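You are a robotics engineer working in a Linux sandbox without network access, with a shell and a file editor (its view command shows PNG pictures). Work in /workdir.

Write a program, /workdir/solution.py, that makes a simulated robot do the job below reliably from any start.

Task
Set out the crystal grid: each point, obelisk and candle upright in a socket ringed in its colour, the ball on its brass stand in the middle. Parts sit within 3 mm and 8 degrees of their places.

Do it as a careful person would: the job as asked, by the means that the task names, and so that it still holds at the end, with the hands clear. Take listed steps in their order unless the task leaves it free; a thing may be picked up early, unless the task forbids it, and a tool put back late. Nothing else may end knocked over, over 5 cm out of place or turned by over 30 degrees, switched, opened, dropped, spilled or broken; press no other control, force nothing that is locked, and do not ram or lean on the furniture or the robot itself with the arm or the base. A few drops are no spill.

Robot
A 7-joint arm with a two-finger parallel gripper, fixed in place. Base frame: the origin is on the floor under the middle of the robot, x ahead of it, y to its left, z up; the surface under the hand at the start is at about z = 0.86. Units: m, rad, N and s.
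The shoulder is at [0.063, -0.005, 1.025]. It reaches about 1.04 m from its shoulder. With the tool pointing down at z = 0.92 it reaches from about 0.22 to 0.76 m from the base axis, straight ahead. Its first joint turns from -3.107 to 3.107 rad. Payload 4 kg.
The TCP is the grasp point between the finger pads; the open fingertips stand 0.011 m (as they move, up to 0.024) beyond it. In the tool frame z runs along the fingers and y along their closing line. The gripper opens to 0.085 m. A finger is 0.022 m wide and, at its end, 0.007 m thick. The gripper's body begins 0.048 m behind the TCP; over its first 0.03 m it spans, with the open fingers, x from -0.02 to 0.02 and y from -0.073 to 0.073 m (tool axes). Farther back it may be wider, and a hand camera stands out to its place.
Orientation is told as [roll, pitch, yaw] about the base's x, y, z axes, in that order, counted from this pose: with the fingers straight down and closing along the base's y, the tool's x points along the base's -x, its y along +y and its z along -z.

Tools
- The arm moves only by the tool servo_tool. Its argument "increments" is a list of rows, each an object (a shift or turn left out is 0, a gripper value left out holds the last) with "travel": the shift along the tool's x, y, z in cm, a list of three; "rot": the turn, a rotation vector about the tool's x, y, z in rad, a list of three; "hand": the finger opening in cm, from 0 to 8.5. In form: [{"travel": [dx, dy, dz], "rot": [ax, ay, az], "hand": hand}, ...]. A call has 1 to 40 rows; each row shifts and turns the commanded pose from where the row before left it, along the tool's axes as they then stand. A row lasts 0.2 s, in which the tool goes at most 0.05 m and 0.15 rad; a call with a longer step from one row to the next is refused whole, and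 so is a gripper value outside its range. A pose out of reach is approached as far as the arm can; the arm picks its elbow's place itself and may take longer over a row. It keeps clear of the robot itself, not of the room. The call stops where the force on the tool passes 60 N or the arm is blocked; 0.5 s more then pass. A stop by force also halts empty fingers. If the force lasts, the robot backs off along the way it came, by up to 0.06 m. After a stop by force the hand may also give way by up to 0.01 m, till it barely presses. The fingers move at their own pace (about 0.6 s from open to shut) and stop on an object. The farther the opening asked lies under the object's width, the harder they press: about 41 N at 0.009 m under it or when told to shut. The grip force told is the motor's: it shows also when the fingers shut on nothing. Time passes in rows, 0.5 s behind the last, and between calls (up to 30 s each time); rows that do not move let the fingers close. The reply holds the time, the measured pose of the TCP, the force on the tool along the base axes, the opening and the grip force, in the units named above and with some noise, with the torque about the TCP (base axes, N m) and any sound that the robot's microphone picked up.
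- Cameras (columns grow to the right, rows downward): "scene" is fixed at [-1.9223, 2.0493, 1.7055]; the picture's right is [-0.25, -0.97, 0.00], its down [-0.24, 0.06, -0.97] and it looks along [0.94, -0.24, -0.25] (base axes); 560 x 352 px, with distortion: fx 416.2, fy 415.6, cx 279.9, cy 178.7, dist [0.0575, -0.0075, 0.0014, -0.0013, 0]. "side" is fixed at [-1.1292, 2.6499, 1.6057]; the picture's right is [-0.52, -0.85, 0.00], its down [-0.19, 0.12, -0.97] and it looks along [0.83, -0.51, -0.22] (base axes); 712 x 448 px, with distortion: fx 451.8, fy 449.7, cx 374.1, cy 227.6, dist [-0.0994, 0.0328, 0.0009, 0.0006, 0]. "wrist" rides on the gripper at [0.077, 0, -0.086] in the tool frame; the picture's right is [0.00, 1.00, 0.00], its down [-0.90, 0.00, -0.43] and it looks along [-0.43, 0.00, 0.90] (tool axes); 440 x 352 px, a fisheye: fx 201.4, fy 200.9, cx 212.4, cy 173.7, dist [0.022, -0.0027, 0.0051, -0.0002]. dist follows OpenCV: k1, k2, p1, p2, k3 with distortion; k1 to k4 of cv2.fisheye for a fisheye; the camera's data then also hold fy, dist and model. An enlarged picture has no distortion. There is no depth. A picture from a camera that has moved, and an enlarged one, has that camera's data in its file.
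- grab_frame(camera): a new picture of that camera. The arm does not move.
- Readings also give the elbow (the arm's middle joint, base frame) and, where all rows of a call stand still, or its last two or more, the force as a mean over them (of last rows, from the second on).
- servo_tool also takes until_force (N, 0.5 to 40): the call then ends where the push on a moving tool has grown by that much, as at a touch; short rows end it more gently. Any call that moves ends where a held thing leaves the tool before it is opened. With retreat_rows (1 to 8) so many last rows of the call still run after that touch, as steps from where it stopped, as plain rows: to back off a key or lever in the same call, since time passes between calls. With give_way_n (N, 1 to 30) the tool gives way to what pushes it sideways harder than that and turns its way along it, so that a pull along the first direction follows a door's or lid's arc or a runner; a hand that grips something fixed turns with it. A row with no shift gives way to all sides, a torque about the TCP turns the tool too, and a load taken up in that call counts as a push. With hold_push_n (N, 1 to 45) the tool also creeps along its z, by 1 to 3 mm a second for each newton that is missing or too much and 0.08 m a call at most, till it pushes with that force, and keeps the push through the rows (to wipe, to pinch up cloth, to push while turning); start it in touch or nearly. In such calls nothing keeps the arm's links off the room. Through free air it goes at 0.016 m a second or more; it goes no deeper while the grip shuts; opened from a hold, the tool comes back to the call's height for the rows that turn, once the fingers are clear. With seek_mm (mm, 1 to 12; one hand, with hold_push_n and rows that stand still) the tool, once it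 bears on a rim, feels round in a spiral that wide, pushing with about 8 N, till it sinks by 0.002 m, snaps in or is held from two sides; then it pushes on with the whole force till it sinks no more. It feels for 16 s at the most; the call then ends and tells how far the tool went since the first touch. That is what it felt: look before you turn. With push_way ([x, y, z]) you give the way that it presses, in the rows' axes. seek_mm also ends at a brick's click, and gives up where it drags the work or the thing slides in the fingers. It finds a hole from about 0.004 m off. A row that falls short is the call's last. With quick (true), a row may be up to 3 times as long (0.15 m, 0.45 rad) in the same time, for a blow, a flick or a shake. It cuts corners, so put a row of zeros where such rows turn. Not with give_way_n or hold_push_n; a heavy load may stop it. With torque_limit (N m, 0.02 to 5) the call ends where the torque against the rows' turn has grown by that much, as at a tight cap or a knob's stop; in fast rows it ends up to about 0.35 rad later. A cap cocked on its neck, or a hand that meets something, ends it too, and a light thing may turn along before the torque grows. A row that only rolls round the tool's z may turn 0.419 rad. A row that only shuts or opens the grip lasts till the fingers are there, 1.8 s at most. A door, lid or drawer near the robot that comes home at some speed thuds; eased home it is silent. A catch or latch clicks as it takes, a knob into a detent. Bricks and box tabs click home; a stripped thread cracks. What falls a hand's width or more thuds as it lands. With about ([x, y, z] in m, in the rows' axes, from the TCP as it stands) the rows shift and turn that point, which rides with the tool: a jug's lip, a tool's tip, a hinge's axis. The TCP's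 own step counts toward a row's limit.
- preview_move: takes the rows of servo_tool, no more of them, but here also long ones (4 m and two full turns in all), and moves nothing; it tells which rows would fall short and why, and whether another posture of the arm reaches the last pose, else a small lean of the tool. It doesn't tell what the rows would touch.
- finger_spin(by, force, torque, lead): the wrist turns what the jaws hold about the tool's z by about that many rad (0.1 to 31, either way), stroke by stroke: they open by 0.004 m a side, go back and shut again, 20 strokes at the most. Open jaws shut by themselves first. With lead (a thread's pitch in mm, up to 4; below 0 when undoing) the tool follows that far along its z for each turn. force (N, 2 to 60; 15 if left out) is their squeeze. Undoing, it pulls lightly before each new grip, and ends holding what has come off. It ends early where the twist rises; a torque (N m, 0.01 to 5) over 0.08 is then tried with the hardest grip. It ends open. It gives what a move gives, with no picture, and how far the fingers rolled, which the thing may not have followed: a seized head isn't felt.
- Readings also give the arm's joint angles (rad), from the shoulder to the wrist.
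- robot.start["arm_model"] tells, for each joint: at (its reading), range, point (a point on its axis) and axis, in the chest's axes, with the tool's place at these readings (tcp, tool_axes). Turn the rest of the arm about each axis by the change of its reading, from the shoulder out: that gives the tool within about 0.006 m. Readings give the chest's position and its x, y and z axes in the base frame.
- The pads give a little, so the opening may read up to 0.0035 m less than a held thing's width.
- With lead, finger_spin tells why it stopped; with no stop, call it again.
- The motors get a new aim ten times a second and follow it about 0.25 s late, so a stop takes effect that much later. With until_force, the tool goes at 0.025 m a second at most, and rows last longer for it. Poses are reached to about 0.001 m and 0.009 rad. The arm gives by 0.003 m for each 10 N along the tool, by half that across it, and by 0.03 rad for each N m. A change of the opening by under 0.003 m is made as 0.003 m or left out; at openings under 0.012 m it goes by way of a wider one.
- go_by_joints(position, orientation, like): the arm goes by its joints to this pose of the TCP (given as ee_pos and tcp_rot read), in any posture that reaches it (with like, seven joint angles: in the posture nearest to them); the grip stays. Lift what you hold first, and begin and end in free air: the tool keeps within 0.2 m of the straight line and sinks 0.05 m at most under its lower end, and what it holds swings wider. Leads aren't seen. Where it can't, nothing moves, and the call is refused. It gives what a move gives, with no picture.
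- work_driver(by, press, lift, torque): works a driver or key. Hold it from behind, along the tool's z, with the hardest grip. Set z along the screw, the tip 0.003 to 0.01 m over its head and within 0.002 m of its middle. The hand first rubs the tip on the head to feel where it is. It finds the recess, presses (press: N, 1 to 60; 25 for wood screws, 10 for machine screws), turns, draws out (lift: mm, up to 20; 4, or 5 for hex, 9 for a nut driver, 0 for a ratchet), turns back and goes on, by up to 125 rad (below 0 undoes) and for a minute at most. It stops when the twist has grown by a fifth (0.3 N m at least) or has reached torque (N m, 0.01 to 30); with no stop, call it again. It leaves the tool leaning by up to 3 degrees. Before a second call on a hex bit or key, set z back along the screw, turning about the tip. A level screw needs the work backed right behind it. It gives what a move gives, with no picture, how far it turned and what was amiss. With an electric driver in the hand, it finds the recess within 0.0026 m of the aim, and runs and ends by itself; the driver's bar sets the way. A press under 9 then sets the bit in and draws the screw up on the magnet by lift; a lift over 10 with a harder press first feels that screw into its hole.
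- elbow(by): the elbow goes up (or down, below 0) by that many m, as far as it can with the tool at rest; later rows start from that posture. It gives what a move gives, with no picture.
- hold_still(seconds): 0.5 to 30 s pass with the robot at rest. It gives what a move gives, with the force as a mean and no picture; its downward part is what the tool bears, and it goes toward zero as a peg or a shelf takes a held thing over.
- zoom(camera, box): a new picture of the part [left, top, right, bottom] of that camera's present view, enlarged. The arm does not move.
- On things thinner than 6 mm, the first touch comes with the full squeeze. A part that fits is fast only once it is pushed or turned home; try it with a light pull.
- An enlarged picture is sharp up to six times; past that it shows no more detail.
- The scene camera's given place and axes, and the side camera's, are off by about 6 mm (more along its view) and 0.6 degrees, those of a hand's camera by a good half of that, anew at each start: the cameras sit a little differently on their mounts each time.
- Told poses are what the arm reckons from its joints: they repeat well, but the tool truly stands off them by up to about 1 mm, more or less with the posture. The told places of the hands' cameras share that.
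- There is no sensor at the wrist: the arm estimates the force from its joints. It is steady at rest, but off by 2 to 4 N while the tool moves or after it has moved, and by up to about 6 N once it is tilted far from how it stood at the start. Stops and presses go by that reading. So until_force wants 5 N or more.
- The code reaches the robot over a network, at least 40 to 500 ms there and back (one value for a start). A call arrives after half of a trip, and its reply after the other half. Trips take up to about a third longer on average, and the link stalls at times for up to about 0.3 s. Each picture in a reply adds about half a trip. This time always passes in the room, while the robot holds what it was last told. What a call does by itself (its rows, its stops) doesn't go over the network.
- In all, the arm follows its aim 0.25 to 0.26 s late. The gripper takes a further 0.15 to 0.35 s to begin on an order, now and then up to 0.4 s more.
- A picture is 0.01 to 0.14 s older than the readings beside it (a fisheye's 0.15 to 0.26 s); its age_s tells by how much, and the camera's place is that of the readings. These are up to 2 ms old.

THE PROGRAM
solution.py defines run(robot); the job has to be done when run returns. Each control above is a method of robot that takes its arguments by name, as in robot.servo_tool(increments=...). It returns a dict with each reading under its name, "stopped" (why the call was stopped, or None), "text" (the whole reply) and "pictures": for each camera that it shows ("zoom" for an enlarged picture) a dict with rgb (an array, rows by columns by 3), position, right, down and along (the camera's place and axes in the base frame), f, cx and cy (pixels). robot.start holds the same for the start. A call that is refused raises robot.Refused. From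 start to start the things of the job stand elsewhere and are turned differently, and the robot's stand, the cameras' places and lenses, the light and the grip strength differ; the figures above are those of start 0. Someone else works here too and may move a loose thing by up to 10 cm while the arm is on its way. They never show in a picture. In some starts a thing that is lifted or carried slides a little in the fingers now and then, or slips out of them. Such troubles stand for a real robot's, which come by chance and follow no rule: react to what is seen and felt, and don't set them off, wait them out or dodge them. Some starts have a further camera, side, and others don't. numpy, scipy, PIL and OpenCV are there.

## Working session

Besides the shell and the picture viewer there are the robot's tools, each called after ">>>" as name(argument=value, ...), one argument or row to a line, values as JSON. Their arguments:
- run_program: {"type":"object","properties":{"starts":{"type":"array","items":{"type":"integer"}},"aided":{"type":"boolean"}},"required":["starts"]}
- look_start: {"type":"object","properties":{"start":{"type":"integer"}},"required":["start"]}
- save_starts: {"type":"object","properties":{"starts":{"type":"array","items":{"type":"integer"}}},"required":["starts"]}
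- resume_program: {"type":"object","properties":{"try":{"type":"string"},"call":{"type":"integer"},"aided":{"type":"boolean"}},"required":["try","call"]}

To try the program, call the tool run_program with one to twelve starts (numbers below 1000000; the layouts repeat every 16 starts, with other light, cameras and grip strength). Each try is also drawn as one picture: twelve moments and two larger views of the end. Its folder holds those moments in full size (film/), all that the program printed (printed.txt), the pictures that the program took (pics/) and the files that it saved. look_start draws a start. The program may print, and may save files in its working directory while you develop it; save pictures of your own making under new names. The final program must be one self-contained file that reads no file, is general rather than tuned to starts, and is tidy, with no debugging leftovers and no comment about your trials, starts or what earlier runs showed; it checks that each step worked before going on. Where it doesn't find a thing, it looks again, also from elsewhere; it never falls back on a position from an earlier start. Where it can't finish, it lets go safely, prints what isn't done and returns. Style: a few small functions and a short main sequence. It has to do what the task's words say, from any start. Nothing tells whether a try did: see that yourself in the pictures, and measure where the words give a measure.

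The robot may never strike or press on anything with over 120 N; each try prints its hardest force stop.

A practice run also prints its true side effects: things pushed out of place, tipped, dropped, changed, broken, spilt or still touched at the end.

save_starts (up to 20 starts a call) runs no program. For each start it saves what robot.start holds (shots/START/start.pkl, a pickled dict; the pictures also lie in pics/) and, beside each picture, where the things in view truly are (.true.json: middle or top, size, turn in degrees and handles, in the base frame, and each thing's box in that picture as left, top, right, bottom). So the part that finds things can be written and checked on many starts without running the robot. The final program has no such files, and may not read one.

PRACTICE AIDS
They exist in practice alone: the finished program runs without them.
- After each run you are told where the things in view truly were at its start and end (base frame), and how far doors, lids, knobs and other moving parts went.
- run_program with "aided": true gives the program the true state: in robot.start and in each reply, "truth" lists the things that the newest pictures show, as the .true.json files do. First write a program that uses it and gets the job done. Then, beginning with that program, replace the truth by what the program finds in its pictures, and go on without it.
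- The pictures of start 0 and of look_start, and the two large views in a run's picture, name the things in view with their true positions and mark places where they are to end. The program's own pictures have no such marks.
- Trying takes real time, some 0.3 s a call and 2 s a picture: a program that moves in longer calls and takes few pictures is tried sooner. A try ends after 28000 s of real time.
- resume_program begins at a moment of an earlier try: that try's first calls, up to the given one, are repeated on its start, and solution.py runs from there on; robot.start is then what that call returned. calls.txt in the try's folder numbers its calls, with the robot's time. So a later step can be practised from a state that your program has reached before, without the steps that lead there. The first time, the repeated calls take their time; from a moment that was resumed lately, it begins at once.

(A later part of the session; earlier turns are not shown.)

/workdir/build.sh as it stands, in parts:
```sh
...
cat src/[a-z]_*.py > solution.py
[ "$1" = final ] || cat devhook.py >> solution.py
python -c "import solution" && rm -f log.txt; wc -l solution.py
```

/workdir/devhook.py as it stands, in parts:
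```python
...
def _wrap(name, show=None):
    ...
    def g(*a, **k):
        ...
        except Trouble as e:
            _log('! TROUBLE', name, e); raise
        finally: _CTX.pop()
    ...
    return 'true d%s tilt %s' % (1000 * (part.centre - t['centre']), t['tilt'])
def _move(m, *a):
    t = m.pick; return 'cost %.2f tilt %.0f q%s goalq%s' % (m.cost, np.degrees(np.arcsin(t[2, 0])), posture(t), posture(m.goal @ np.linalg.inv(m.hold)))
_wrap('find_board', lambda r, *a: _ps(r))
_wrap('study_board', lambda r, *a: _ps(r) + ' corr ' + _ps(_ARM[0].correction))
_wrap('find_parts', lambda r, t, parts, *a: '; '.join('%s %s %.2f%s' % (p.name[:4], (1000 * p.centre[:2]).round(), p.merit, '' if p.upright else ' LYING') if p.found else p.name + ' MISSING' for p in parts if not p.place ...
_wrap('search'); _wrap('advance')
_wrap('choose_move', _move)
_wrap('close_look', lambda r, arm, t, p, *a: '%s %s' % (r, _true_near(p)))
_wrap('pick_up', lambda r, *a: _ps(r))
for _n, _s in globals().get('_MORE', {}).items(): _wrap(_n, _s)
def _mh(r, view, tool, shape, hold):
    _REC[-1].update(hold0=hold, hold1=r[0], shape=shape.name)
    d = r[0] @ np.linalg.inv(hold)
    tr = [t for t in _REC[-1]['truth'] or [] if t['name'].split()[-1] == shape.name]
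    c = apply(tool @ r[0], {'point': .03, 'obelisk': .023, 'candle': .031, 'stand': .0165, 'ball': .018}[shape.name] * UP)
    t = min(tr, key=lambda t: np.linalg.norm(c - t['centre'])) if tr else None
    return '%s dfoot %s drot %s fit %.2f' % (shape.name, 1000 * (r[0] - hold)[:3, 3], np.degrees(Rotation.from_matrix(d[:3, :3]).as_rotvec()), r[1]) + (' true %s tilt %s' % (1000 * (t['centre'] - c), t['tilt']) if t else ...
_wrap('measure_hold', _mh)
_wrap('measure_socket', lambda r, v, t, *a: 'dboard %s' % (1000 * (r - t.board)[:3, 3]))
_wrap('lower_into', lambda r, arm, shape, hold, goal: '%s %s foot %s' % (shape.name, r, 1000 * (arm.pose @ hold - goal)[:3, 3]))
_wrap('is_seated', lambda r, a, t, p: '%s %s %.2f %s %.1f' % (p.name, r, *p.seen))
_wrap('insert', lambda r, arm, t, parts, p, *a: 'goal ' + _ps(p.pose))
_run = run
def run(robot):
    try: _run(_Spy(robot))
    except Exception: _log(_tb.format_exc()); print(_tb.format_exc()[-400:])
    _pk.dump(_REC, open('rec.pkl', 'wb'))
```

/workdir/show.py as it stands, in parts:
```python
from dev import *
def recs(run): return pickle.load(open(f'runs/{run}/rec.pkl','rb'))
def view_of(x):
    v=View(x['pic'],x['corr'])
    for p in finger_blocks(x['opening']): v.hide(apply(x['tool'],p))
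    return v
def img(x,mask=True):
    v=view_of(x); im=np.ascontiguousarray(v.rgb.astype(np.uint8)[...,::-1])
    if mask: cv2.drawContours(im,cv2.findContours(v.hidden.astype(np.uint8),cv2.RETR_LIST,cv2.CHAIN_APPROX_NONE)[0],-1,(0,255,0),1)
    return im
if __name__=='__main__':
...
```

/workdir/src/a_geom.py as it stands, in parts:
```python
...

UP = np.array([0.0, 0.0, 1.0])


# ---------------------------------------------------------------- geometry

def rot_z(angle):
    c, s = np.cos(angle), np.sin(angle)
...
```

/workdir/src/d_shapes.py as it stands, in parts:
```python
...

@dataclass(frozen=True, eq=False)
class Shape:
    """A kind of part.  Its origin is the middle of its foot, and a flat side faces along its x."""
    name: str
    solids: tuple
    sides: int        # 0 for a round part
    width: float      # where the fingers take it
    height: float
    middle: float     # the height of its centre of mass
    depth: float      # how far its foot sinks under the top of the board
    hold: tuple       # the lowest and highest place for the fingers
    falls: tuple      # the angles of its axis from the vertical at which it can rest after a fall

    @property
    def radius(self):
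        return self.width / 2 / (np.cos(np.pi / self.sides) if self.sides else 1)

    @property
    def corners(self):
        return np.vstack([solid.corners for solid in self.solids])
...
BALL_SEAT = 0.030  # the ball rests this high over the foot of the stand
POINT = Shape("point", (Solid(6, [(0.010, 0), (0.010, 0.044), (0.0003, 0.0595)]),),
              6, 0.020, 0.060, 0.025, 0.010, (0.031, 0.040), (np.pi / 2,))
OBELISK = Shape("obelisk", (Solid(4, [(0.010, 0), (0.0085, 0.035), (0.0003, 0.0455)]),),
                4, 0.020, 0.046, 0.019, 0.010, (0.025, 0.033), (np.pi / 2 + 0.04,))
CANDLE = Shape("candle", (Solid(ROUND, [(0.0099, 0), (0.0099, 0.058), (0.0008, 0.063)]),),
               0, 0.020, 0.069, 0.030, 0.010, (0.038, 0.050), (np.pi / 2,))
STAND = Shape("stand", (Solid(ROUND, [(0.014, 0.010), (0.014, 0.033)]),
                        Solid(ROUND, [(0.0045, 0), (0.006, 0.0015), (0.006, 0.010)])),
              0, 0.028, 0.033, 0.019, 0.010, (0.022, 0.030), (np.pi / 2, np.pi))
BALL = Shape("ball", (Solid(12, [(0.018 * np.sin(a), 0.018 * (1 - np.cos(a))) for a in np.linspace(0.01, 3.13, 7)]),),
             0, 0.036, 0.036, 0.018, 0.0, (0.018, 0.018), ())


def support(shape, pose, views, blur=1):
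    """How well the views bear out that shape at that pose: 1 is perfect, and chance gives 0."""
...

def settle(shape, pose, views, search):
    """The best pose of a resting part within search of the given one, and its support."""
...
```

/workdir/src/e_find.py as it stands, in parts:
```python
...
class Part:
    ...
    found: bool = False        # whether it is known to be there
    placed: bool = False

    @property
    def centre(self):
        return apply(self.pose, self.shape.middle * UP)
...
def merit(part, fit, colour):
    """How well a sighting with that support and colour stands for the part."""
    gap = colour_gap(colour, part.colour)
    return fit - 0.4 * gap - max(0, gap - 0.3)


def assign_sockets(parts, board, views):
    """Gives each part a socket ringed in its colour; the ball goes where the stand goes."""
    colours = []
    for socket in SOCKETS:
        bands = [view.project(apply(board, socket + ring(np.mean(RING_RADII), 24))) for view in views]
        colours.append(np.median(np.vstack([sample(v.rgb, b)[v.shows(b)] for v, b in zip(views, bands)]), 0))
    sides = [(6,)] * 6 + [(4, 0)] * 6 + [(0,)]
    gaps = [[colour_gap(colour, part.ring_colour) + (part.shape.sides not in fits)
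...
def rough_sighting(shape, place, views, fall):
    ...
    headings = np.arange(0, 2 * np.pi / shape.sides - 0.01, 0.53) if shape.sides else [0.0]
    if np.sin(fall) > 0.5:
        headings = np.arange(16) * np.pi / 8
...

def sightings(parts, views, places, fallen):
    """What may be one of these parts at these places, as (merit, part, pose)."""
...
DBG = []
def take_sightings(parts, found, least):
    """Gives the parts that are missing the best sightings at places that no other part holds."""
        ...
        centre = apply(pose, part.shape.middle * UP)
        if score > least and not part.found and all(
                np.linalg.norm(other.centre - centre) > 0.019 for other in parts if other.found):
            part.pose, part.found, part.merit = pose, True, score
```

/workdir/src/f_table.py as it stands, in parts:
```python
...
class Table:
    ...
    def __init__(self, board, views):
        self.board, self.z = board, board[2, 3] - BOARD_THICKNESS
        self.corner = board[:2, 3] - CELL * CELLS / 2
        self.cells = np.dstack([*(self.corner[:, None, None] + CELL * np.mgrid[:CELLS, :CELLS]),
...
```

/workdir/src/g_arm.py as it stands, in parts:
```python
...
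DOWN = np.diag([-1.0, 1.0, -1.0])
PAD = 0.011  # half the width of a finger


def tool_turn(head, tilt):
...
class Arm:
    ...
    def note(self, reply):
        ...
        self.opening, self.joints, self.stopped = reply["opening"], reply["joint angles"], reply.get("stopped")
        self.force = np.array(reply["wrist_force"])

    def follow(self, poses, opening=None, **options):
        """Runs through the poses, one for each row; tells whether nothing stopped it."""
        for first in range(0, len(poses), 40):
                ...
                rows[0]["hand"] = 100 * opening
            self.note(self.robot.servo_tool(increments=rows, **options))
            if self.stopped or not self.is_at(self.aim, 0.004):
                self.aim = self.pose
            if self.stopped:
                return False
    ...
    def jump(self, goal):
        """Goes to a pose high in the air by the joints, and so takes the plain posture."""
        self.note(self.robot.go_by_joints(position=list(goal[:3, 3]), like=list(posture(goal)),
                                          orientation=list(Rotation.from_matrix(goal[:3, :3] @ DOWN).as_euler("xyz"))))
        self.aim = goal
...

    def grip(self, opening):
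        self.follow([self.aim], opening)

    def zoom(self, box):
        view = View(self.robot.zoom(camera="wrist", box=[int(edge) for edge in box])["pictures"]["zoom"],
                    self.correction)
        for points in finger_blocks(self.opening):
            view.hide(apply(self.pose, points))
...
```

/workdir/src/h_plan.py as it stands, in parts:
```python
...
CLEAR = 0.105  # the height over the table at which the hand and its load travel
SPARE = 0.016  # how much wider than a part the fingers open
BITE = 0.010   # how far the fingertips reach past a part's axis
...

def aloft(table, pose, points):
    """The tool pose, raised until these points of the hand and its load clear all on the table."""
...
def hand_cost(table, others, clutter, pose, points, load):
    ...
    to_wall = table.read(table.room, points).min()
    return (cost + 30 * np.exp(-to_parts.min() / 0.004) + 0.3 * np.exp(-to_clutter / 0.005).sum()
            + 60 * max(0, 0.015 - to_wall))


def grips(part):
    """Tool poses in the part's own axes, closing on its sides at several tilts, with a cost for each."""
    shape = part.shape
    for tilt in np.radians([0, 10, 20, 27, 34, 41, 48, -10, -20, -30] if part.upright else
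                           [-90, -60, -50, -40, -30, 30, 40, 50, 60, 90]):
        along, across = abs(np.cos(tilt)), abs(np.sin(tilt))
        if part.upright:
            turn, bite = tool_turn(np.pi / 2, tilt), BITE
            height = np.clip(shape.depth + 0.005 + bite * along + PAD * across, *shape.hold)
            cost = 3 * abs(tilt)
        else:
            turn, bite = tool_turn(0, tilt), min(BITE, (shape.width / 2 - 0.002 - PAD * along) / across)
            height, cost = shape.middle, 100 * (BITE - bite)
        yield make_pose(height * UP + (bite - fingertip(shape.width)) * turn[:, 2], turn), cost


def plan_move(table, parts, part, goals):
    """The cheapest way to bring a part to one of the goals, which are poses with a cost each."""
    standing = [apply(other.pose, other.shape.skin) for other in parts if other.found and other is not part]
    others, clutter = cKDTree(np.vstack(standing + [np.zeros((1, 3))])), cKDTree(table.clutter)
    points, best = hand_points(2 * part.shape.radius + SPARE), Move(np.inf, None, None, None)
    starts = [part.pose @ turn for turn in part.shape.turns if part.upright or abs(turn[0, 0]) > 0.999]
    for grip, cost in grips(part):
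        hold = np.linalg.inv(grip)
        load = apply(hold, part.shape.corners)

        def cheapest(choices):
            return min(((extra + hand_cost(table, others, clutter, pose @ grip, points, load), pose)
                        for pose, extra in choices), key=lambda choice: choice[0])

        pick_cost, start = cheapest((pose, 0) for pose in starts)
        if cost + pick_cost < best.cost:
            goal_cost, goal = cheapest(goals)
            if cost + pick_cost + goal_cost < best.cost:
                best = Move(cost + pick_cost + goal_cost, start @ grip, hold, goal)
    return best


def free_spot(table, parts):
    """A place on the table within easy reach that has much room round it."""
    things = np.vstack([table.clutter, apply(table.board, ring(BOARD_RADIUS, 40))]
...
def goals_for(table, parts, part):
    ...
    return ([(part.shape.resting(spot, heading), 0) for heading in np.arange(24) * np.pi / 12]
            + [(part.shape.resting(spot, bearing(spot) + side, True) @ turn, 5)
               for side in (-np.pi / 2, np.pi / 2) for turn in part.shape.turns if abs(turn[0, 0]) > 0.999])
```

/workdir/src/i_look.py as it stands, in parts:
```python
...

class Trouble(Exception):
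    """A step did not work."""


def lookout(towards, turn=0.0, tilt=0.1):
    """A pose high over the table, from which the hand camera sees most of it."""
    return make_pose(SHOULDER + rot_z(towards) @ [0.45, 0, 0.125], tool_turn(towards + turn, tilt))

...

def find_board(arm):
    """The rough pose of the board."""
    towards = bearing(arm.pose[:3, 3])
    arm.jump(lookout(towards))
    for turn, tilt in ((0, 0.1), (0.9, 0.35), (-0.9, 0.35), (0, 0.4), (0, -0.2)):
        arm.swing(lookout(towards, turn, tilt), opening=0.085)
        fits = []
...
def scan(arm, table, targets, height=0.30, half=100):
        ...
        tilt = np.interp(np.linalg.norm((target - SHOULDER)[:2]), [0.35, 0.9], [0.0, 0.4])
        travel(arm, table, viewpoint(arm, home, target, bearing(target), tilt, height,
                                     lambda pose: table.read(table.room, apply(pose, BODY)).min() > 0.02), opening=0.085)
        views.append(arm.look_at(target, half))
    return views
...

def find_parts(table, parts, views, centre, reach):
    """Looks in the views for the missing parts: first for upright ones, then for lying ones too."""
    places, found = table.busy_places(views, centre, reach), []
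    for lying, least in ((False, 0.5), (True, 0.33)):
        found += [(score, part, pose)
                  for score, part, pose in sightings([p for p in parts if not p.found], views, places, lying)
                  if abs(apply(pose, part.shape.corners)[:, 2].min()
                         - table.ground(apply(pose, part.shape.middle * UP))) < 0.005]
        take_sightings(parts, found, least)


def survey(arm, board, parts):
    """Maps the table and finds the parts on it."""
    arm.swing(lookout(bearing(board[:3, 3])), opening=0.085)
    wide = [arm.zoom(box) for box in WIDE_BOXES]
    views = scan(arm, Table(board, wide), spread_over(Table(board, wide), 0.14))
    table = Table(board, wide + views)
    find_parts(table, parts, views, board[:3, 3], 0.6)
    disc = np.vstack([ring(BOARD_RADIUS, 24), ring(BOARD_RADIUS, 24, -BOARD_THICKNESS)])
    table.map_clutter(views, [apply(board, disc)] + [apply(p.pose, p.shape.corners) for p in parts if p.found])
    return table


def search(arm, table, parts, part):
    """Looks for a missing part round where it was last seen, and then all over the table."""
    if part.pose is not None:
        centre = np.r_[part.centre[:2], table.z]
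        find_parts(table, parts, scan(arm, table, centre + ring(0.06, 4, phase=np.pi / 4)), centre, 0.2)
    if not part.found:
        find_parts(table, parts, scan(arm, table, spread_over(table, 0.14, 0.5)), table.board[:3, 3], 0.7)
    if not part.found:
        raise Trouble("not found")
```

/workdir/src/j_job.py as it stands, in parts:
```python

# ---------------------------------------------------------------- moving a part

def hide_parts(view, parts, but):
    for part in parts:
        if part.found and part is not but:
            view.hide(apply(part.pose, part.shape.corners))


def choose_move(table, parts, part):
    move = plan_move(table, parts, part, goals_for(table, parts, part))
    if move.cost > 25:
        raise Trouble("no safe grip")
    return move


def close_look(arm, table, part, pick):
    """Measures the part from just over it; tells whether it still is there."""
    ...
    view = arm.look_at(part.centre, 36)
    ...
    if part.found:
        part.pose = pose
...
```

```bash
cd /workdir && python - <<'E'
def sub(f,*pairs):
    s=open(f).read()
    for a,b in pairs:
        assert s.count(a)==1,(f,a,s.count(a))
        s=s.replace(a,b)
    open(f,'w').write(s)
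def cut(f,a,b,new):
    s=open(f).read(); i=s.index(a); j=s.index(b,i) if b else len(s)
    open(f,'w').write(s[:i]+new+s[j:])
open('ed.py','w').write('''def sub(f,*pairs):
    s=open(f).read()
    for a,b in pairs:
        assert s.count(a)==1,(f,a,s.count(a))
        s=s.replace(a,b)
    open(f,'w').write(s)
def cut(f,a,b,new):
    s=open(f).read(); i=s.index(a); j=s.index(b,i) if b else len(s)
    open(f,'w').write(s[:i]+new+s[j:])
''')
sub('src/a_geom.py',('''UP = np.array([0.0, 0.0, 1.0])
''','''UP = np.array([0.0, 0.0, 1.0])


class Trouble(Exception):
    """A step did not work."""
'''))
# shapes
sub('src/d_shapes.py',("    height: float\n",""),('''    @property
    def corners(self):''','''    @property
    def height(self):
        return self.corners[:, 2].max()

    @property
    def corners(self):'''))
cut('src/d_shapes.py','POINT = Shape(','def support(','''POINT = Shape("point", (Solid(6, [(0.010, 0), (0.010, 0.044), (0.0003, 0.0595)]),),
              6, 0.020, 0.025, 0.010, (0.031, 0.040), (np.pi / 2,))
OBELISK = Shape("obelisk", (Solid(4, [(0.010, 0), (0.0085, 0.035), (0.0003, 0.0455)]),),
                4, 0.020, 0.019, 0.010, (0.025, 0.033), (np.pi / 2 + 0.04,))
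CANDLE = Shape("candle", (Solid(ROUND, [(0.009, 0), (0.0098, 0.0008), (0.0098, 0.0578), (0.0008, 0.063)]),),
               0, 0.020, 0.030, 0.010, (0.038, 0.050), (np.pi / 2,))
STAND = Shape("stand", (Solid(ROUND, [(0.014, 0.0097), (0.014, 0.0328)]),
                        Solid(ROUND, [(0.0047, 0), (0.0062, 0.0015), (0.0062, 0.0097)])),
              0, 0.028, 0.019, 0.0097, (0.022, 0.030), (np.pi / 2, np.pi))
BALL = Shape("ball", (Solid(12, [(0.018 * np.sin(a), 0.018 * (1 - np.cos(a))) for a in np.linspace(0.01, 3.13, 7)]),),
             0, 0.036, 0.018, 0.0, (0.018, 0.018), ())


''')
cut('src/d_shapes.py','def settle(',None,'''def settle(shape, pose, views, search, leaning=False):
    """The best pose of a resting part within search of the given one, and its support."""
    centre, askew = apply(pose, shape.middle * UP), abs(pose[2, 2]) < 0.9
    turns = np.arange(0, 2 * np.pi / shape.sides - 0.01, 0.13) if shape.sides else [0.0]
    axis = UP if askew else pose[:3, 2]
    if askew:
        turns = np.linspace(-0.24, 0.24, 5)
    step = max(0.001, search / 12)
    starts = [best_shift(shape, step_pose(np.r_[centre, turn * axis]) @ make_pose(-centre) @ pose, views,
                         grid_shifts(search, step), step) for turn in turns]
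    fits = []
    for start, _ in sorted(starts, key=lambda start: -start[1])[:2]:
        frame = make_pose(apply(start, shape.middle * UP))
        if leaning:
            start = refine(shape, start, views, frame, [0.005] * 3 + [0.2] * 3, (0.004, 0.003, 0.002, 0.001, 0.001))
        fits.append(refine(shape, start, views, frame, [0.005, 0.005, 0, 0, 0, 0.3 if askew or shape.sides else 0]))
    return max(((fit, support(shape, fit, views)) for fit in fits), key=lambda fit: fit[1])
''')
# finding
sub('src/e_find.py',('''    placed: bool = False
''','''    placed: bool = False
    not_at: list = field(default_factory=list)  # places where a close look did not show it
    failed: list = field(default_factory=list)  # tool poses from which it could not be taken
'''),('''    """How well a sighting with that support and colour stands for the part."""
    gap = colour_gap(colour, part.colour)
    return fit - 0.4 * gap - max(0, gap - 0.3)''','''    """How well a sighting with that support and colour stands for the part; brass on wood has faint edges."""
    gap = colour_gap(colour, part.colour)
    return fit - 0.4 * gap - max(0, gap - 0.3) + 0.13 * (part.shape is STAND)'''),
('''    if np.sin(fall) > 0.5:''','''    if np.sin(fall) > 0.1:'''),
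("part.pose, part.found, part.merit = pose, True, score","part.pose, part.found = pose, True"))
cut('src/e_find.py','def sightings(','def take_sightings','''def sightings(parts, views, places, falls, leaning=False):
    """What may be one of these parts at these places, as (merit, part, pose); falls gives a shape's angles."""
    stances = [(shape, fall) for shape in dict.fromkeys(part.shape for part in parts) for fall in falls(shape)]
    found = []
    for place in places:
        near = views_of(views, place + 0.02 * UP, 4)
        for shape, fall in stances if len(near) > 1 else ():
            pose, fit = rough_sighting(shape, place, near, fall)
            showing = views_of(views, apply(pose, shape.middle * UP))
            if fit > (0.17 if shape is STAND else 0.22) and len(showing) > 1:
                pose, fit = settle(shape, pose, showing, 0.003, leaning)
                colour = colour_of(shape, pose, showing)
                found += [(merit(part, fit, colour), part, pose) for part in parts if part.shape is shape]
    return found


''')
sub('src/e_find.py',('''        if score > least and not part.found and all(
                np.linalg.norm(other.centre - centre) > 0.019 for other in parts if other.found):
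''','''        taken = [other.centre for other in parts if other.found] + (part.not_at if score < 0.55 else [])
        if score > least and not part.found and all(np.linalg.norm(place - centre) > 0.019 for place in taken):
'''))
# arm
sub('src/g_arm.py',('''        self.force = np.array(reply["wrist_force"])
''','''        self.holding = reply["grip_force"] > 5 and self.opening > 0.008

    def call(self, control, **arguments):
        try:
            return getattr(self.robot, control)(**arguments)
        except self.robot.Refused as refusal:
            self.aim = self.pose
            raise Trouble(f"{control} was refused: {refusal}") from None
'''),('''"""Runs through the poses, one for each row; tells whether nothing stopped it."""''','''"""Runs through the poses, one for each row; tells whether it got to the last."""'''),
('''            self.note(self.robot.servo_tool(increments=rows, **options))
            if self.stopped or not self.is_at(self.aim, 0.004):
                self.aim = self.pose
''','''            self.note(self.call("servo_tool", increments=rows, **options))
            if not self.stopped and not self.is_at(self.aim, 0.012):
                self.stopped = "the arm fell short"
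            if self.stopped or not self.is_at(self.aim, 0.004):
                self.aim = self.pose
'''),('''        self.note(self.robot.go_by_joints(position=list(goal[:3, 3]), like=list(posture(goal)),
                                          orientation=list(''','''        self.note(self.call("go_by_joints", position=list(goal[:3, 3]), like=list(posture(goal)),
                            orientation=list('''),
('''        view = View(self.robot.zoom(camera="wrist", box=[int(edge) for edge in box])["pictures"]["zoom"],
                    self.correction)
''','''        reply = self.call("zoom", camera="wrist", box=[int(edge) for edge in box])
        view = View(reply["pictures"]["zoom"], self.correction)
'''),('''    def grip(self, opening):
        self.follow([self.aim], opening)''','''    def grip(self, opening):
        self.follow([self.aim], min(opening, WIDE_OPEN))'''),
('''PAD = 0.011  # half the width of a finger
''','''PAD = 0.011  # half the width of a finger
WIDE_OPEN = 0.085
'''))
# planner
cut('src/h_plan.py','@dataclass','def aloft','''@dataclass
class Move:
    cost: float
    width: float = None       # the part's width between the fingers
    start: np.ndarray = None  # the part's pose before the move
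    hold: np.ndarray = None   # its pose in the tool's axes
    goal: np.ndarray = None   # its pose after the move

    def tool_for(self, pose):
        """The tool's pose that puts the held part at that pose."""
        return pose @ np.linalg.inv(self.hold)


''')
sub('src/h_plan.py',('''    return (cost + 30 * np.exp(-to_parts.min() / 0.004) + 0.3 * np.exp(-to_clutter / 0.005).sum()
            + 60 * max(0, 0.015 - to_wall))''','''    return (cost + 30 * np.exp(-to_parts.min() / 0.004) + 5 * np.log1p(0.3 * np.exp(-to_clutter / 0.005).sum())
            + 60 * max(0, 0.015 - to_wall))'''))
cut('src/h_plan.py','def grips(','def free_spot','''def grips(part):
    """Ways to hold a part, as (the tool's pose in the part's axes, width between the fingers, cost)."""
    shape = part.shape

    def grip(turn, height, width, bite, cost):
        return make_pose(height * UP + (bite - fingertip(width)) * turn[:, 2], turn), width, cost + 100 * (BITE - bite)

    def low_bite(lean):
        """The bite that keeps fingers with that lean just off the surface on which the part lies."""
        return min(BITE, (shape.width / 2 - 0.002 - PAD * abs(np.sin(lean))) / abs(np.cos(lean)))

    if part.upright:
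        return [grip(tool_turn(np.pi / 2, tilt),
                     np.clip(shape.depth + 0.005 + BITE * np.cos(tilt) + PAD * abs(np.sin(tilt)), *shape.hold),
                     shape.width, BITE, 3 * abs(tilt))
                for tilt in np.radians([0, 10, 20, 27, 34, 41, 48, -10, -20, -30])]
    by_sides = [grip(tool_turn(0, side * tilt), shape.middle, 2 * shape.radius if shape is POINT else shape.width,
                     low_bite(tilt - np.pi / 2), 0)
                for tilt in np.radians([30, 40, 50, 60, 90, 115, 135]) for side in (-1, 1)]
    by_ends = [grip(rot_z(lean) @ np.array([[0, 0, 1], [side, 0, 0], [0, side, 0]]), shape.height / 2, shape.height,
                    low_bite(lean), 3)
               for lean in np.radians([-30, -15, 0, 15, 30]) for side in (-1, 1)]
    return by_sides + by_ends


def plan_move(table, parts, part, goals):
    """The cheapest way to bring a part to one of the goals, which are poses with a cost each."""
    standing = [apply(other.pose, other.shape.skin) for other in parts if other.found and other is not part]
    itself = cKDTree(apply(part.pose, part.shape.skin)[:, :2]).query(table.clutter[:, :2])[0] < 0.006
    others, clutter = cKDTree(np.vstack(standing + [np.zeros((1, 3))])), cKDTree(table.clutter[~itself])
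    best = Move(np.inf)
    for grip, width, cost in grips(part):
        hold, points = np.linalg.inv(grip), hand_points(width + SPARE)
        load = apply(hold, part.shape.corners)

        def cheapest(choices):
            return min(((extra + hand_cost(table, others, clutter, pose @ grip, points, load), pose)
                        for pose, extra in choices), key=lambda choice: choice[0])

        def like_failed(pose):
            return sum(8 * ((pose @ grip)[:3, 1] @ failed[:3, 1]) ** 8 for failed in part.failed)

        start_cost, start = cheapest((part.pose @ turn, like_failed(part.pose @ turn)) for turn in part.shape.turns)
        if cost + start_cost < best.cost:
            goal_cost, goal = cheapest(goals)
            if cost + start_cost + goal_cost < best.cost:
                best = Move(cost + start_cost + goal_cost, width, start, hold, goal)
    return best


''')
sub('src/h_plan.py',('''            + [(part.shape.resting(spot, bearing(spot) + side, True) @ turn, 5)
               for side in (-np.pi / 2, np.pi / 2) for turn in part.shape.turns if abs(turn[0, 0]) > 0.999])''','''            + [(part.shape.resting(spot, bearing(spot) + side, part.shape.falls[0]) @ turn, 8)
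               for side in (-np.pi / 2, np.pi / 2) for turn in part.shape.turns])'''),("SPARE = 0.016","SPARE = 0.018"))
# looking
cut('src/i_look.py','class Trouble','def lookout','')
s=open('src/i_look.py').read().replace('opening=0.085','opening=WIDE_OPEN'); open('src/i_look.py','w').write(s)
sub('src/i_look.py',('''def find_board(arm):
    """The rough pose of the board."""
    towards = bearing(arm.pose[:3, 3])
    arm.jump(lookout(towards))
''','''def find_board(arm, towards):
    """The rough pose of the board."""
'''),('''        travel(arm, table, viewpoint(arm, home, target, bearing(target), tilt, height,
                                     lambda pose: table.read(table.room, apply(pose, BODY)).min() > 0.02), opening=WIDE_OPEN)
''','''        over = viewpoint(arm, home, target, bearing(target), tilt, height,
                         lambda pose: table.read(table.room, apply(pose, BODY)).min() > 0.02)
        travel(arm, table, over, opening=WIDE_OPEN)
'''))
cut('src/i_look.py','def find_parts(',None,'''def find_parts(table, parts, views, centre, reach):
    """Looks in the views for the missing parts: first for upright ones, then for fallen ones too."""
    places, found = table.busy_places(views, centre, reach), []
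    for falls, least in ((lambda shape: [0.0], 0.55), (lambda shape: shape.falls, 0.36)):
        found += [(score, part, pose)
                  for score, part, pose in sightings([p for p in parts if not p.found], views, places, falls)
                  if abs(apply(pose, part.shape.corners)[:, 2].min()
                         - table.ground(apply(pose, part.shape.middle * UP))) < 0.005]
        take_sightings(parts, found, least)


def find_leaning(table, parts, part, views, centre):
    """Looks in the views for a part that leans on something, lies on it or has sunk into a socket."""
    places = table.busy_places(views, centre, 0.1)
    falls = [0.0] if part.shape is BALL else np.arange(0, 2.2, 0.3)
    places = np.vstack([places + rise * UP for rise in (-0.006, 0.002)])
    take_sightings(parts, sightings([part], views, places, lambda shape: falls, True), 0.45)


def survey(arm, parts):
    """Finds the board, maps the table and finds the parts on it."""
    board = study_board(arm, parts, find_board(arm, bearing(arm.pose[:3, 3])))
    arm.swing(lookout(bearing(board[:3, 3])), opening=WIDE_OPEN)
    wide = [arm.zoom(box) for box in WIDE_BOXES]
    table = Table(board, wide)
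    views = scan(arm, table, spread_over(table, 0.14))
    table = Table(board, wide + views)
    find_parts(table, parts, views, board[:3, 3], 0.6)
    table.map_clutter(views, parts)
    return table


def search(arm, table, parts, part):
    """Looks for a missing part round where it was last seen, and then all over the table."""
    if part.pose is not None:
        centre = np.r_[part.centre[:2], table.z]
        views = scan(arm, table, centre + ring(0.07, 5, phase=len(part.not_at)))
        find_parts(table, parts, views, centre, 0.2)
        if not part.found:
            find_leaning(table, parts, part, views, centre)
    if not part.found:
        find_parts(table, parts, scan(arm, table, spread_over(table, 0.14, 0.5)), table.board[:3, 3], 0.7)
    if not part.found:
        raise Trouble("it is not to be seen")


def hide_parts(view, parts):
    for part in parts:
        if part.found:
            view.hide(apply(part.pose, part.shape.corners))


def move_board(table, parts, board):
    table.board = board
    for part in parts:
        if part.placed:
            part.pose = board @ part.socket


def follow_board(view, table, parts, reach):
    """Takes the board's pose from a view, which leaves the parts hidden in it; the board can slide."""
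    hide_parts(view, parts)
    board, fit = fit_board(view, table.board, reach)
    table.board_lost = fit < 0.5
    if table.board_lost:
        raise Trouble("the board is not where it was")
    move_board(table, parts, board)


def find_board_again(arm, table, parts):
    """Finds a board that has been moved; the colours of the rings tell which way round it is."""
    towards = bearing(table.board[:3, 3])
    travel(arm, table, lookout(towards))
    board = find_board(arm, towards)
    views = scan(arm, table, board[:3, 3] + ring(0.04, 3))
    board = fit_board(views[0], board)[0]
    ways = [board @ make_pose(np.zeros(3), rot_z(turn * np.pi / 3)) for turn in range(6)]
    move_board(table, parts, min(ways, key=lambda way: sum(
        colour_gap(ring_colour(way, part.socket[:3, 3], views), part.ring_colour) for part in parts[:-1])))
    table.board_lost = False


def is_seated(part, views):
    """Whether the views show the part upright in its place."""
    pose = refine(part.shape, part.pose, views, part.pose, [0.001, 0.001, 0, 0.01, 0.01, 0.02], (0.0015, 0.001, 0.0005))
    return (support(part.shape, pose, views) > (0.6 if len(views) == 1 else 0.42)
            and np.linalg.norm(pose[:3, 3] - part.pose[:3, 3]) < 0.003 and pose[2, 2] > np.cos(np.radians(6)))


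def look_at_grid(view, table, parts):
    """Takes the board's pose from a view and readies the view for fitting the parts in the sockets."""
    fingers = view.hidden
    follow_board(view, table, parts, 0.008)
    view.hidden, view.floor = fingers, table.board[2, 3]
    return view


def check_grid(arm, table, parts):
    """Looks at the board from three sides, and marks as missing what does not sit in its place."""
    views = [look_at_grid(view, table, parts) for view in scan(arm, table, table.board[:3, 3] + ring(0.05, 3), 0.27)]
    stand, ball = parts[-2:]
    for part in reversed(parts):
        if part.placed and not (part is stand and ball.placed):
            part.placed = part.found = is_seated(part, views)
''')
sub('src/e_find.py',('''def assign_sockets(parts, board, views):''','''def ring_colour(board, socket, views):
    bands = [view.project(apply(board, socket * [1, 1, 0] + ring(np.mean(RING_RADII), 24))) for view in views]
    return np.median(np.vstack([sample(view.rgb, band)[view.shows(band)] for view, band in zip(views, bands)]), 0)


def assign_sockets(parts, board, views):'''),('''    colours = []
    for socket in SOCKETS:
        bands = [view.project(apply(board, socket + ring(np.mean(RING_RADII), 24))) for view in views]
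        colours.append(np.median(np.vstack([sample(v.rgb, b)[v.shows(b)] for v, b in zip(views, bands)]), 0))
''','''    colours = [ring_colour(board, socket, views) for socket in SOCKETS]
'''))
sub('src/f_table.py',('''        self.board, self.z = board, board[2, 3] - BOARD_THICKNESS
''','''        self.board, self.board_lost, self.z = board, False, board[2, 3] - BOARD_THICKNESS
'''))
open('src/j_job.py','w').write('''

# ---------------------------------------------------------------- moving a part

def choose_move(table, parts, part):
    move = plan_move(table, parts, part, goals_for(table, parts, part))
    if move.cost > 35:
        raise Trouble("there is no safe way to take it")
    return move


def close_look(arm, table, part, move):
    """Measures the part from just over it, and makes sure that it still is there."""
    pick = move.tool_for(move.start)
    travel(arm, table, shifted(pick, -0.09 * pick[:3, 2]), opening=min(move.width + 0.03, WIDE_OPEN))
    view = arm.look_at(part.centre, 36 if part.upright else 48)
    pose, fit = settle(part.shape, part.pose, [view], 0.008)
    part.found = merit(part, fit, colour_of(part.shape, pose, [view])) > 0.42
    if not part.found:
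        part.not_at.append(part.centre)
        raise Trouble("it is not where it was")
    part.pose = pose


def pick_up(arm, table, part, move):
    """Takes the part, and corrects the move's hold for where the tool really stands."""
    pick = move.tool_for(move.start)
    travel(arm, table, pick, opening=move.width + SPARE)
    reached = arm.line(pick, until_force=10) or arm.is_at(pick, 0.003)
    if reached:
        arm.grip(0)
    if not (reached and arm.holding and abs(arm.opening - move.width) < 0.007):
        part.found = False
        part.failed.append(pick)
        raise Trouble("the grip missed it" if reached else "the fingers met something")
    off = np.linalg.inv(arm.pose) @ pick
    move.hold = step_pose(np.r_[off[0, 3], 0, off[2, 3], 0, turn_between(arm.pose, pick)[1], 0]) @ move.hold


def measure_hold(view, tool, shape, hold):
    """The part's pose in the fingers, in which it may have slid and swung."""
    pads = tool @ make_pose([0, 0, fingertip(shape.width) - BITE])
    slides = 0.001 * np.mgrid[-6:7, 0:1, -8:19].reshape(3, -1).T @ tool[:3, :3].T
    starts = [best_shift(shape, pads @ make_pose(np.zeros(3), rot_y(swing)) @ np.linalg.inv(pads) @ tool @ hold,
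                         [view], slides, 0.001) for swing in ([0] if shape is BALL else np.linspace(-0.3, 0.3, 11))]
    fits = []
    for start, bonus in ((tool @ hold, 0.12), (max(starts, key=lambda fit: fit[1])[0], 0.0)):
        pose = refine(shape, start, [view], pads, [0.0005, 0.0005, 0.001, 0.01, 0.03, 0.005], (0.001, 0.0005, 0.0004))
        fits.append((support(shape, pose, [view]) + bonus, pose))
    fit, pose = max(fits, key=lambda fit: fit[0])
    if fit < 0.45:
        raise Trouble("it sits askew in the fingers")
    return np.linalg.inv(tool) @ pose


def lower_into(arm, shape, hold, goal):
    """Lowers the part to its seat, feels for the socket if it meets the rim, and tells whether it is home."""
    seat, lag = goal @ np.linalg.inv(hold), np.zeros(3)
    for height in (0.006, 0.003):
        arm.line(shifted(seat, (shape.depth + height) * UP - lag), until_force=13)
        lag = ((arm.pose - arm.aim) @ hold)[:3, 3] * [1, 1, 0]
    if arm.holding:
        arm.line(shifted(seat, -0.007 * UP - lag), 0.0015, until_force=13 if shape.depth else 7)
    if arm.holding and shape.depth and arm.pose[2, 3] > seat[2, 3] + 0.004:
        arm.follow([arm.aim] * 2, hold_push_n=12, seek_mm=3, push_way=list(-UP @ arm.aim[:3, :3]))
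    if not arm.holding:
        raise Trouble("it slipped out of the fingers")
    return abs(arm.pose[2, 3] - seat[2, 3]) < 0.003


def let_go(arm, table, spare=SPARE):
    arm.grip(arm.opening + spare)
    arm.line(aloft(table, arm.aim, hand_points(arm.opening)))


def insert(arm, table, parts, part, move):
    """Carries the held part to its socket, puts it in and makes sure that it sits there."""
    shape, part.socket = part.shape, np.linalg.inv(table.board) @ move.goal
    travel(arm, table, move.tool_for(move.goal), apply(move.hold, shape.corners))
    part.pose = arm.pose @ move.hold
    follow_board(arm.look_at(table.board[:3, 3], 100), table, parts, 0.012)
    for _ in range(4):
        hover = move.tool_for(shifted(table.board @ part.socket, (shape.depth + 0.012) * UP))
        if not arm.line(hover, until_force=10) and arm.holding:
            arm.line(shifted(arm.aim, 0.008 * UP))
        if not arm.holding:
            raise Trouble("it slipped out of the fingers")
        view = arm.look_at(apply(arm.pose @ move.hold, 0.016 * UP), 56)
        move.hold = measure_hold(view, arm.pose, shape, move.hold)
        part.pose = arm.pose @ move.hold
        follow_board(view, table, parts, 0.006)
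        if lower_into(arm, shape, move.hold, table.board @ part.socket):
            break
    else:
        raise Trouble("it does not go in")
    part.pose, part.placed = table.board @ part.socket, True
    let_go(arm, table, 0.012)
    if not is_seated(part, [look_at_grid(arm.look_at(part.centre, 56), table, parts)]):
        check_grid(arm, table, parts)


def set_down(arm, table, part, move, goal):
    """Carries the held part to a pose on the table and lets go once it bears there."""
    seat = move.tool_for(goal)
    travel(arm, table, seat, apply(move.hold, part.shape.corners))
    if arm.line(shifted(seat, 0.008 * UP), until_force=10):
        arm.line(shifted(seat, -0.012 * UP), 0.001, until_force=6)
    part.pose = arm.pose @ move.hold
    part.found = arm.holding and arm.is_at(seat, 0.005)
    if part.found:
        part.pose = goal
    let_go(arm, table)


def advance(arm, table, parts, part):
    """Takes a part one step on: into its socket if it stands, and else onto its foot."""
    if table.board_lost:
        find_board_again(arm, table, parts)
    if not part.found:
        search(arm, table, parts, part)
    close_look(arm, table, part, choose_move(table, parts, part))
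    move = choose_move(table, parts, part)
    pick_up(arm, table, part, move)
    try:
        if part.upright:
            insert(arm, table, parts, part, move)
        else:
            set_down(arm, table, part, move, move.goal)
    except Trouble:
        if arm.holding:
            set_down(arm, table, part, move, move.start)
        elif not part.placed:
            part.pose, part.found = arm.pose @ move.hold, False
        raise


def free_hand(arm):
    """Lowers whatever the fingers still hold until it bears, and opens them."""
    if arm.holding:
        arm.line(shifted(arm.aim, -0.15 * UP), 0.004, until_force=8)
        arm.grip(arm.opening + SPARE)


def place(arm, table, parts, part):
    """Gives a part several tries at getting to its place."""
    part.not_at, part.failed = [], []
    for _ in range(7):
        if part.placed:
            return
        try:
            advance(arm, table, parts, part)
        except Trouble as trouble:
            print(f"{part.name}: {trouble}")
            free_hand(arm)
            if isinstance(trouble, Stuck):
                return


def set_out(arm, table, parts):
    """Places the parts, checks them all, and goes back to those that are not right."""
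    stand, ball = parts[-2:]
    for _ in range(3):
        for part in parts:
            if part is not ball or stand.placed:
                place(arm, table, parts, part)
        try:
            check_grid(arm, table, parts)
        except Trouble:
            find_board_again(arm, table, parts)
            check_grid(arm, table, parts)
        if all(part.placed for part in parts):
            break
    travel(arm, table, lookout(bearing(table.board[:3, 3])))


def run(robot):
    arm, parts = Arm(robot), list_parts()
    try:
        arm.jump(lookout(bearing(arm.pose[:3, 3])))
        try:
            table = survey(arm, parts)
        except Trouble:
            table = survey(arm, parts)
        set_out(arm, table, parts)
    except Trouble as trouble:
        print(f"Stopped: {trouble}")
    left = [part.name for part in parts if not part.placed]
    print("Not in place: " + ", ".join(left) if left else "The crystal grid is set out.")
''')
sub('src/a_geom.py',('''    """A step did not work."""
''','''    """A step did not work."""


class Stuck(Trouble):
    """A step did not work, and will not while things stand as they do."""
'''))
sub('src/j_job.py',('raise Trouble("there is no safe','raise Stuck("there is no safe'))
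sub('src/i_look.py',('raise Trouble("it is not to be seen','raise Stuck("it is not to be seen'))
# dev hook
s=open('devhook.py').read()
i=s.index("def _move(m"); 
s=s[:i]+'''def _move(m, *a):
    t = m.tool_for(m.start); g = m.tool_for(m.goal); return 'cost %.2f w %.0f tilt %.0f/%.0f q%s goalq%s goalz %.1f' % (m.cost, 1000 * m.width, np.degrees(np.arcsin(t[2, 0])), np.degrees(np.arcsin(g[2, 0])), posture(t), posture(g), m.goal[2, 2])
_wrap('find_board', lambda r, *a: _ps(r)); _wrap('find_board_again', lambda r, a, t, p: _ps(t.board))
_wrap('study_board', lambda r, *a: _ps(r) + ' corr ' + _ps(_ARM[0].correction))
def _save(r, arm, parts):
    _pk.dump((r.__dict__, [(p.pose, p.found, p.socket) for p in parts], arm.correction), open('state.pkl', 'wb')); return len(r.clutter)
_wrap('survey', _save)
_ts = take_sightings
def take_sightings(parts, found, least):
    miss = [p for p in parts if not p.found]; _ts(parts, found, least)
    sc = lambda p: max([s for s, q, pose in found if q is p and (pose is p.pose or not p.found)] or [0])
    if miss: _log('  sight', least, '; '.join('%s %s %.2f%s' % (p.name[:4], (1000 * p.centre).round(), sc(p), '' if p.pose[2, 2] > .999 else ' TILT %.0f' % np.degrees(np.arccos(p.pose[2, 2]))) if p.found else p.name + ' MISSING %.2f' % sc(p) for p in miss))
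_wrap('find_parts'); _wrap('find_leaning'); _wrap('search'); _wrap('advance'); _wrap('check_grid'); _wrap('free_hand')
_wrap('choose_move', _move)
_LAST = {}
def _keep(name):
    f = globals()[name]
    def g(*a, **k):
        r = f(*a, **k); _LAST[name] = _LAST.get(name, [])[-1:] + [r]; return r
    globals()[name] = g
for _n in ('merit', 'support', 'fit_board', 'refine'): _keep(_n)
_wrap('close_look', lambda r, arm, t, p, *a: '%s merit %.2f %s' % (p.name, _LAST['merit'][-1], _true_near(p)))
_wrap('pick_up')
def _mh(r, view, tool, shape, hold):
    _REC[-1].update(hold0=hold, hold1=r, shape=shape.name)
    d = r @ np.linalg.inv(hold)
    tr = [t for t in _REC[-1]['truth'] or [] if t['name'].split()[-1] == shape.name]
    c = apply(tool @ r, {'point': .03, 'obelisk': .023, 'candle': .031, 'stand': .0165, 'ball': .018}[shape.name] * UP)
    t = min(tr, key=lambda t: np.linalg.norm(c - t['centre'])) if tr else None
    return '%s dfoot %s drot %s fit %.2f %.2f' % (shape.name, 1000 * (r - hold)[:3, 3], np.degrees(Rotation.from_matrix(d[:3, :3]).as_rotvec()), *_LAST['support']) + (' true %s tilt %s' % (1000 * (t['centre'] - c), t['tilt']) if t else '') + (' SLID' if np.linalg.norm((r - hold)[:3, 3]) > 0.002 else '')
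_wrap('measure_hold', _mh)
_fb = follow_board
def follow_board(view, table, parts, reach):
    b = table.board
    try: _fb(view, table, parts, reach)
    finally: _log('  board d%s yaw %.2f fit %.2f' % (1000 * (table.board - b)[:3, 3], np.degrees(turn_between(b, table.board)[2]), _LAST['fit_board'][-1][1]))
_wrap('lower_into', lambda r, arm, shape, hold, goal: '%s %s foot %s' % (shape.name, r, 1000 * (arm.pose @ hold - goal)[:3, 3]))
_wrap('is_seated', lambda r, p, v: '%s %s n%d %.2f %s %.1f' % (p.name, r, len(v), _LAST['support'][-1], 1000 * (_LAST['refine'][-1] - p.pose)[:3, 3], np.degrees(np.arccos(min(1, _LAST['refine'][-1][2, 2])))))
_wrap('insert'); _wrap('set_down', lambda r, a, t, p, m, g: '%s %s' % (p.found, _ps(g)))
_run = run
def run(robot):
    try: _run(_Spy(robot))
    except Exception: _log(_tb.format_exc()); print(_tb.format_exc()[-400:])
    for x in _REC: x['pic'] = dict(x['pic'], rgb=cv2.imencode('.png', x['pic']['rgb'])[1])
    _pk.dump(_REC, open('rec.pkl', 'wb'))
'''
s=s.replace("_log('! TROUBLE', name, e); raise","_log('! TROUBLE', name, e, 'merit %.2f' % _LAST['merit'][-1] if name == 'close_look' else ''); raise")
open('devhook.py','w').write(s)
sub('show.py',("def recs(run): return pickle.load(open(f'runs/{run}/rec.pkl','rb'))","""def recs(run):
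    R=pickle.load(open(f'runs/{run}/rec.pkl','rb'))
    for x in R:
        if x['pic']['rgb'].ndim<3: x['pic']['rgb']=cv2.imdecode(x['pic']['rgb'],1)
    return R
def state(run):
    d,ps,corr=pickle.load(open(f'runs/{run}/state.pkl','rb')); T=Table.__new__(Table); T.__dict__=d; parts=list_parts()
    for p,(a,b,c) in zip(parts,ps): p.pose,p.found,p.socket=a,b,c
    return T,parts"""))
E
./build.sh; python -m pyflakes solution.py 2>/dev/null | head
```

```text
1444 solution.py
```

```bash
cd /workdir && cat > t17.py <<'E'
from dev import *
def load(run):
    B,rim,cl,ps=pickle.load(open(f'runs/{run}/map.pkl','rb'))
    f=Table.find_rim; Table.find_rim=lambda s,b,v: rim; T=Table(B,[]); Table.find_rim=f; T.clutter=cl
    parts=list_parts()
    for k,(p,(a,b)) in enumerate(zip(parts,ps)):
        p.pose,p.found=a,b; x,y,_=SOCKETS[min(k,12)]; p.socket=make_pose([x,y,-0.01],rot_z(np.arctan2(y,x)))
    return T,parts
def show(m):
    if m.cost==np.inf: return 'inf'
    t=m.tool_for(m.start); g=m.tool_for(m.goal); return 'cost %.2f w %.0f tilt %.0f/%.0f q%s goalz %.1f'%(m.cost,1000*m.width,np.degrees(np.arcsin(t[2,0])),np.degrees(np.arcsin(g[2,0])),posture(t).round(2),m.goal[2,2])
if __name__=='__main__':
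    T,parts=load('009_start4')
    for p in parts[9:12]:
        t=time.time(); print(p.centre,show(plan_move(T,parts,p,goals_for(T,parts,p))),round(time.time()-t,1))
    T,parts=load('009_start7'); p=parts[12]; p.pose=STAND.resting(np.array([0.5536,-0.0722,T.z]),np.arctan2(-.13,-.99),np.pi/2); p.found=True
    for q in parts[:12]: q.pose=T.board@q.socket
    t=time.time(); print(free_spot(T,parts),show(plan_move(T,parts,p,goals_for(T,parts,p))),round(time.time()-t,1))
    p.pose=STAND.resting(np.array([0.5536,-0.0722,T.z]),0,np.pi); print(show(plan_move(T,parts,p,goals_for(T,parts,p))))
    T,parts=load('009_start5')
    for k in (2,6,9):
      p=parts[k]; old=p.pose
      for h in (137,40,220,90):
        p.pose=p.shape.resting(np.array([0.70,0.40,T.z]),np.radians(h),p.shape.falls[0]); t=time.time()
        print(p.name,h,show(plan_move(T,parts,p,goals_for(T,parts,p))),round(time.time()-t,1))
      p.pose=old
E
python t17.py
```

```text
[ 0.4916 -0.14    0.89  ] cost 0.16 w 20 tilt 0/0 q[-0.31  0.48  0.    1.69 -0.    0.97 -0.47] goalz 1.0 0.1
[0.5973 0.4308 0.89  ] cost 0.64 w 20 tilt 10/10 q[ 0.71  0.9   0.    0.88  0.08  1.2  -0.47] goalz 1.0 0.1
[0.7979 0.0823 0.89  ] cost 4.55 w 20 tilt 27/27 q[ 0.29  1.    0.    0.79  0.45  1.16 -1.21] goalz 1.0 0.1
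[0.5473 0.344  0.8601] cost 13.58 w 28 tilt 0/0 q[-0.15  0.6   0.    1.56 -0.    0.98  0.28] goalz 0.0 0.3
cost 16.25 w 28 tilt -45/45 q[-0.62  0.6   0.    1.98 -1.19  0.85 -0.77] goalz 0.0
citrine point 137 inf 0.1
citrine point 40 cost 22.09 w 23 tilt 25/25 q[ 0.53  0.89  0.    1.08 -0.11  0.75  0.23] goalz 0.0 0.1
citrine point 220 cost 29.89 w 23 tilt 30/30 q[ 0.52  0.84  0.    1.22 -0.16  0.57  0.29] goalz 0.0 0.1
citrine point 90 cost 22.14 w 23 tilt 45/45 q[ 0.25  1.07  0.    0.89 -0.86  1.13  1.69] goalz 0.0 0.1
obelisk 137 inf 0.1
obelisk 40 cost 23.59 w 20 tilt 23/23 q[ 0.53  0.91  0.    1.   -0.09  0.83  0.21] goalz -0.0 0.1
obelisk 220 cost 37.33 w 20 tilt 32/32 q[ 0.52  0.83  0.    1.28 -0.21  0.49  0.34] goalz -0.0 0.1
obelisk 90 cost 19.12 w 20 tilt 43/43 q[ 0.27  1.07  0.    0.86 -0.81  1.13  1.64] goalz -0.0 0.1
candle 137 cost 34.89 w 63 tilt 30/15 q[ 0.49  0.87  0.    1.18 -0.29  0.61  0.53] goalz 0.0 0.2
candle 40 cost 23.14 w 20 tilt 25/25 q[ 0.53  0.89  0.    1.08 -0.11  0.75  0.23] goalz 0.0 0.2
candle 220 cost 34.31 w 20 tilt 30/30 q[ 0.52  0.84  0.    1.22 -0.17  0.57  0.29] goalz 0.0 0.2
candle 90 cost 22.72 w 20 tilt 45/45 q[ 0.25  1.07  0.    0.89 -0.86  1.13  1.69] goalz 0.0 0.2
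```

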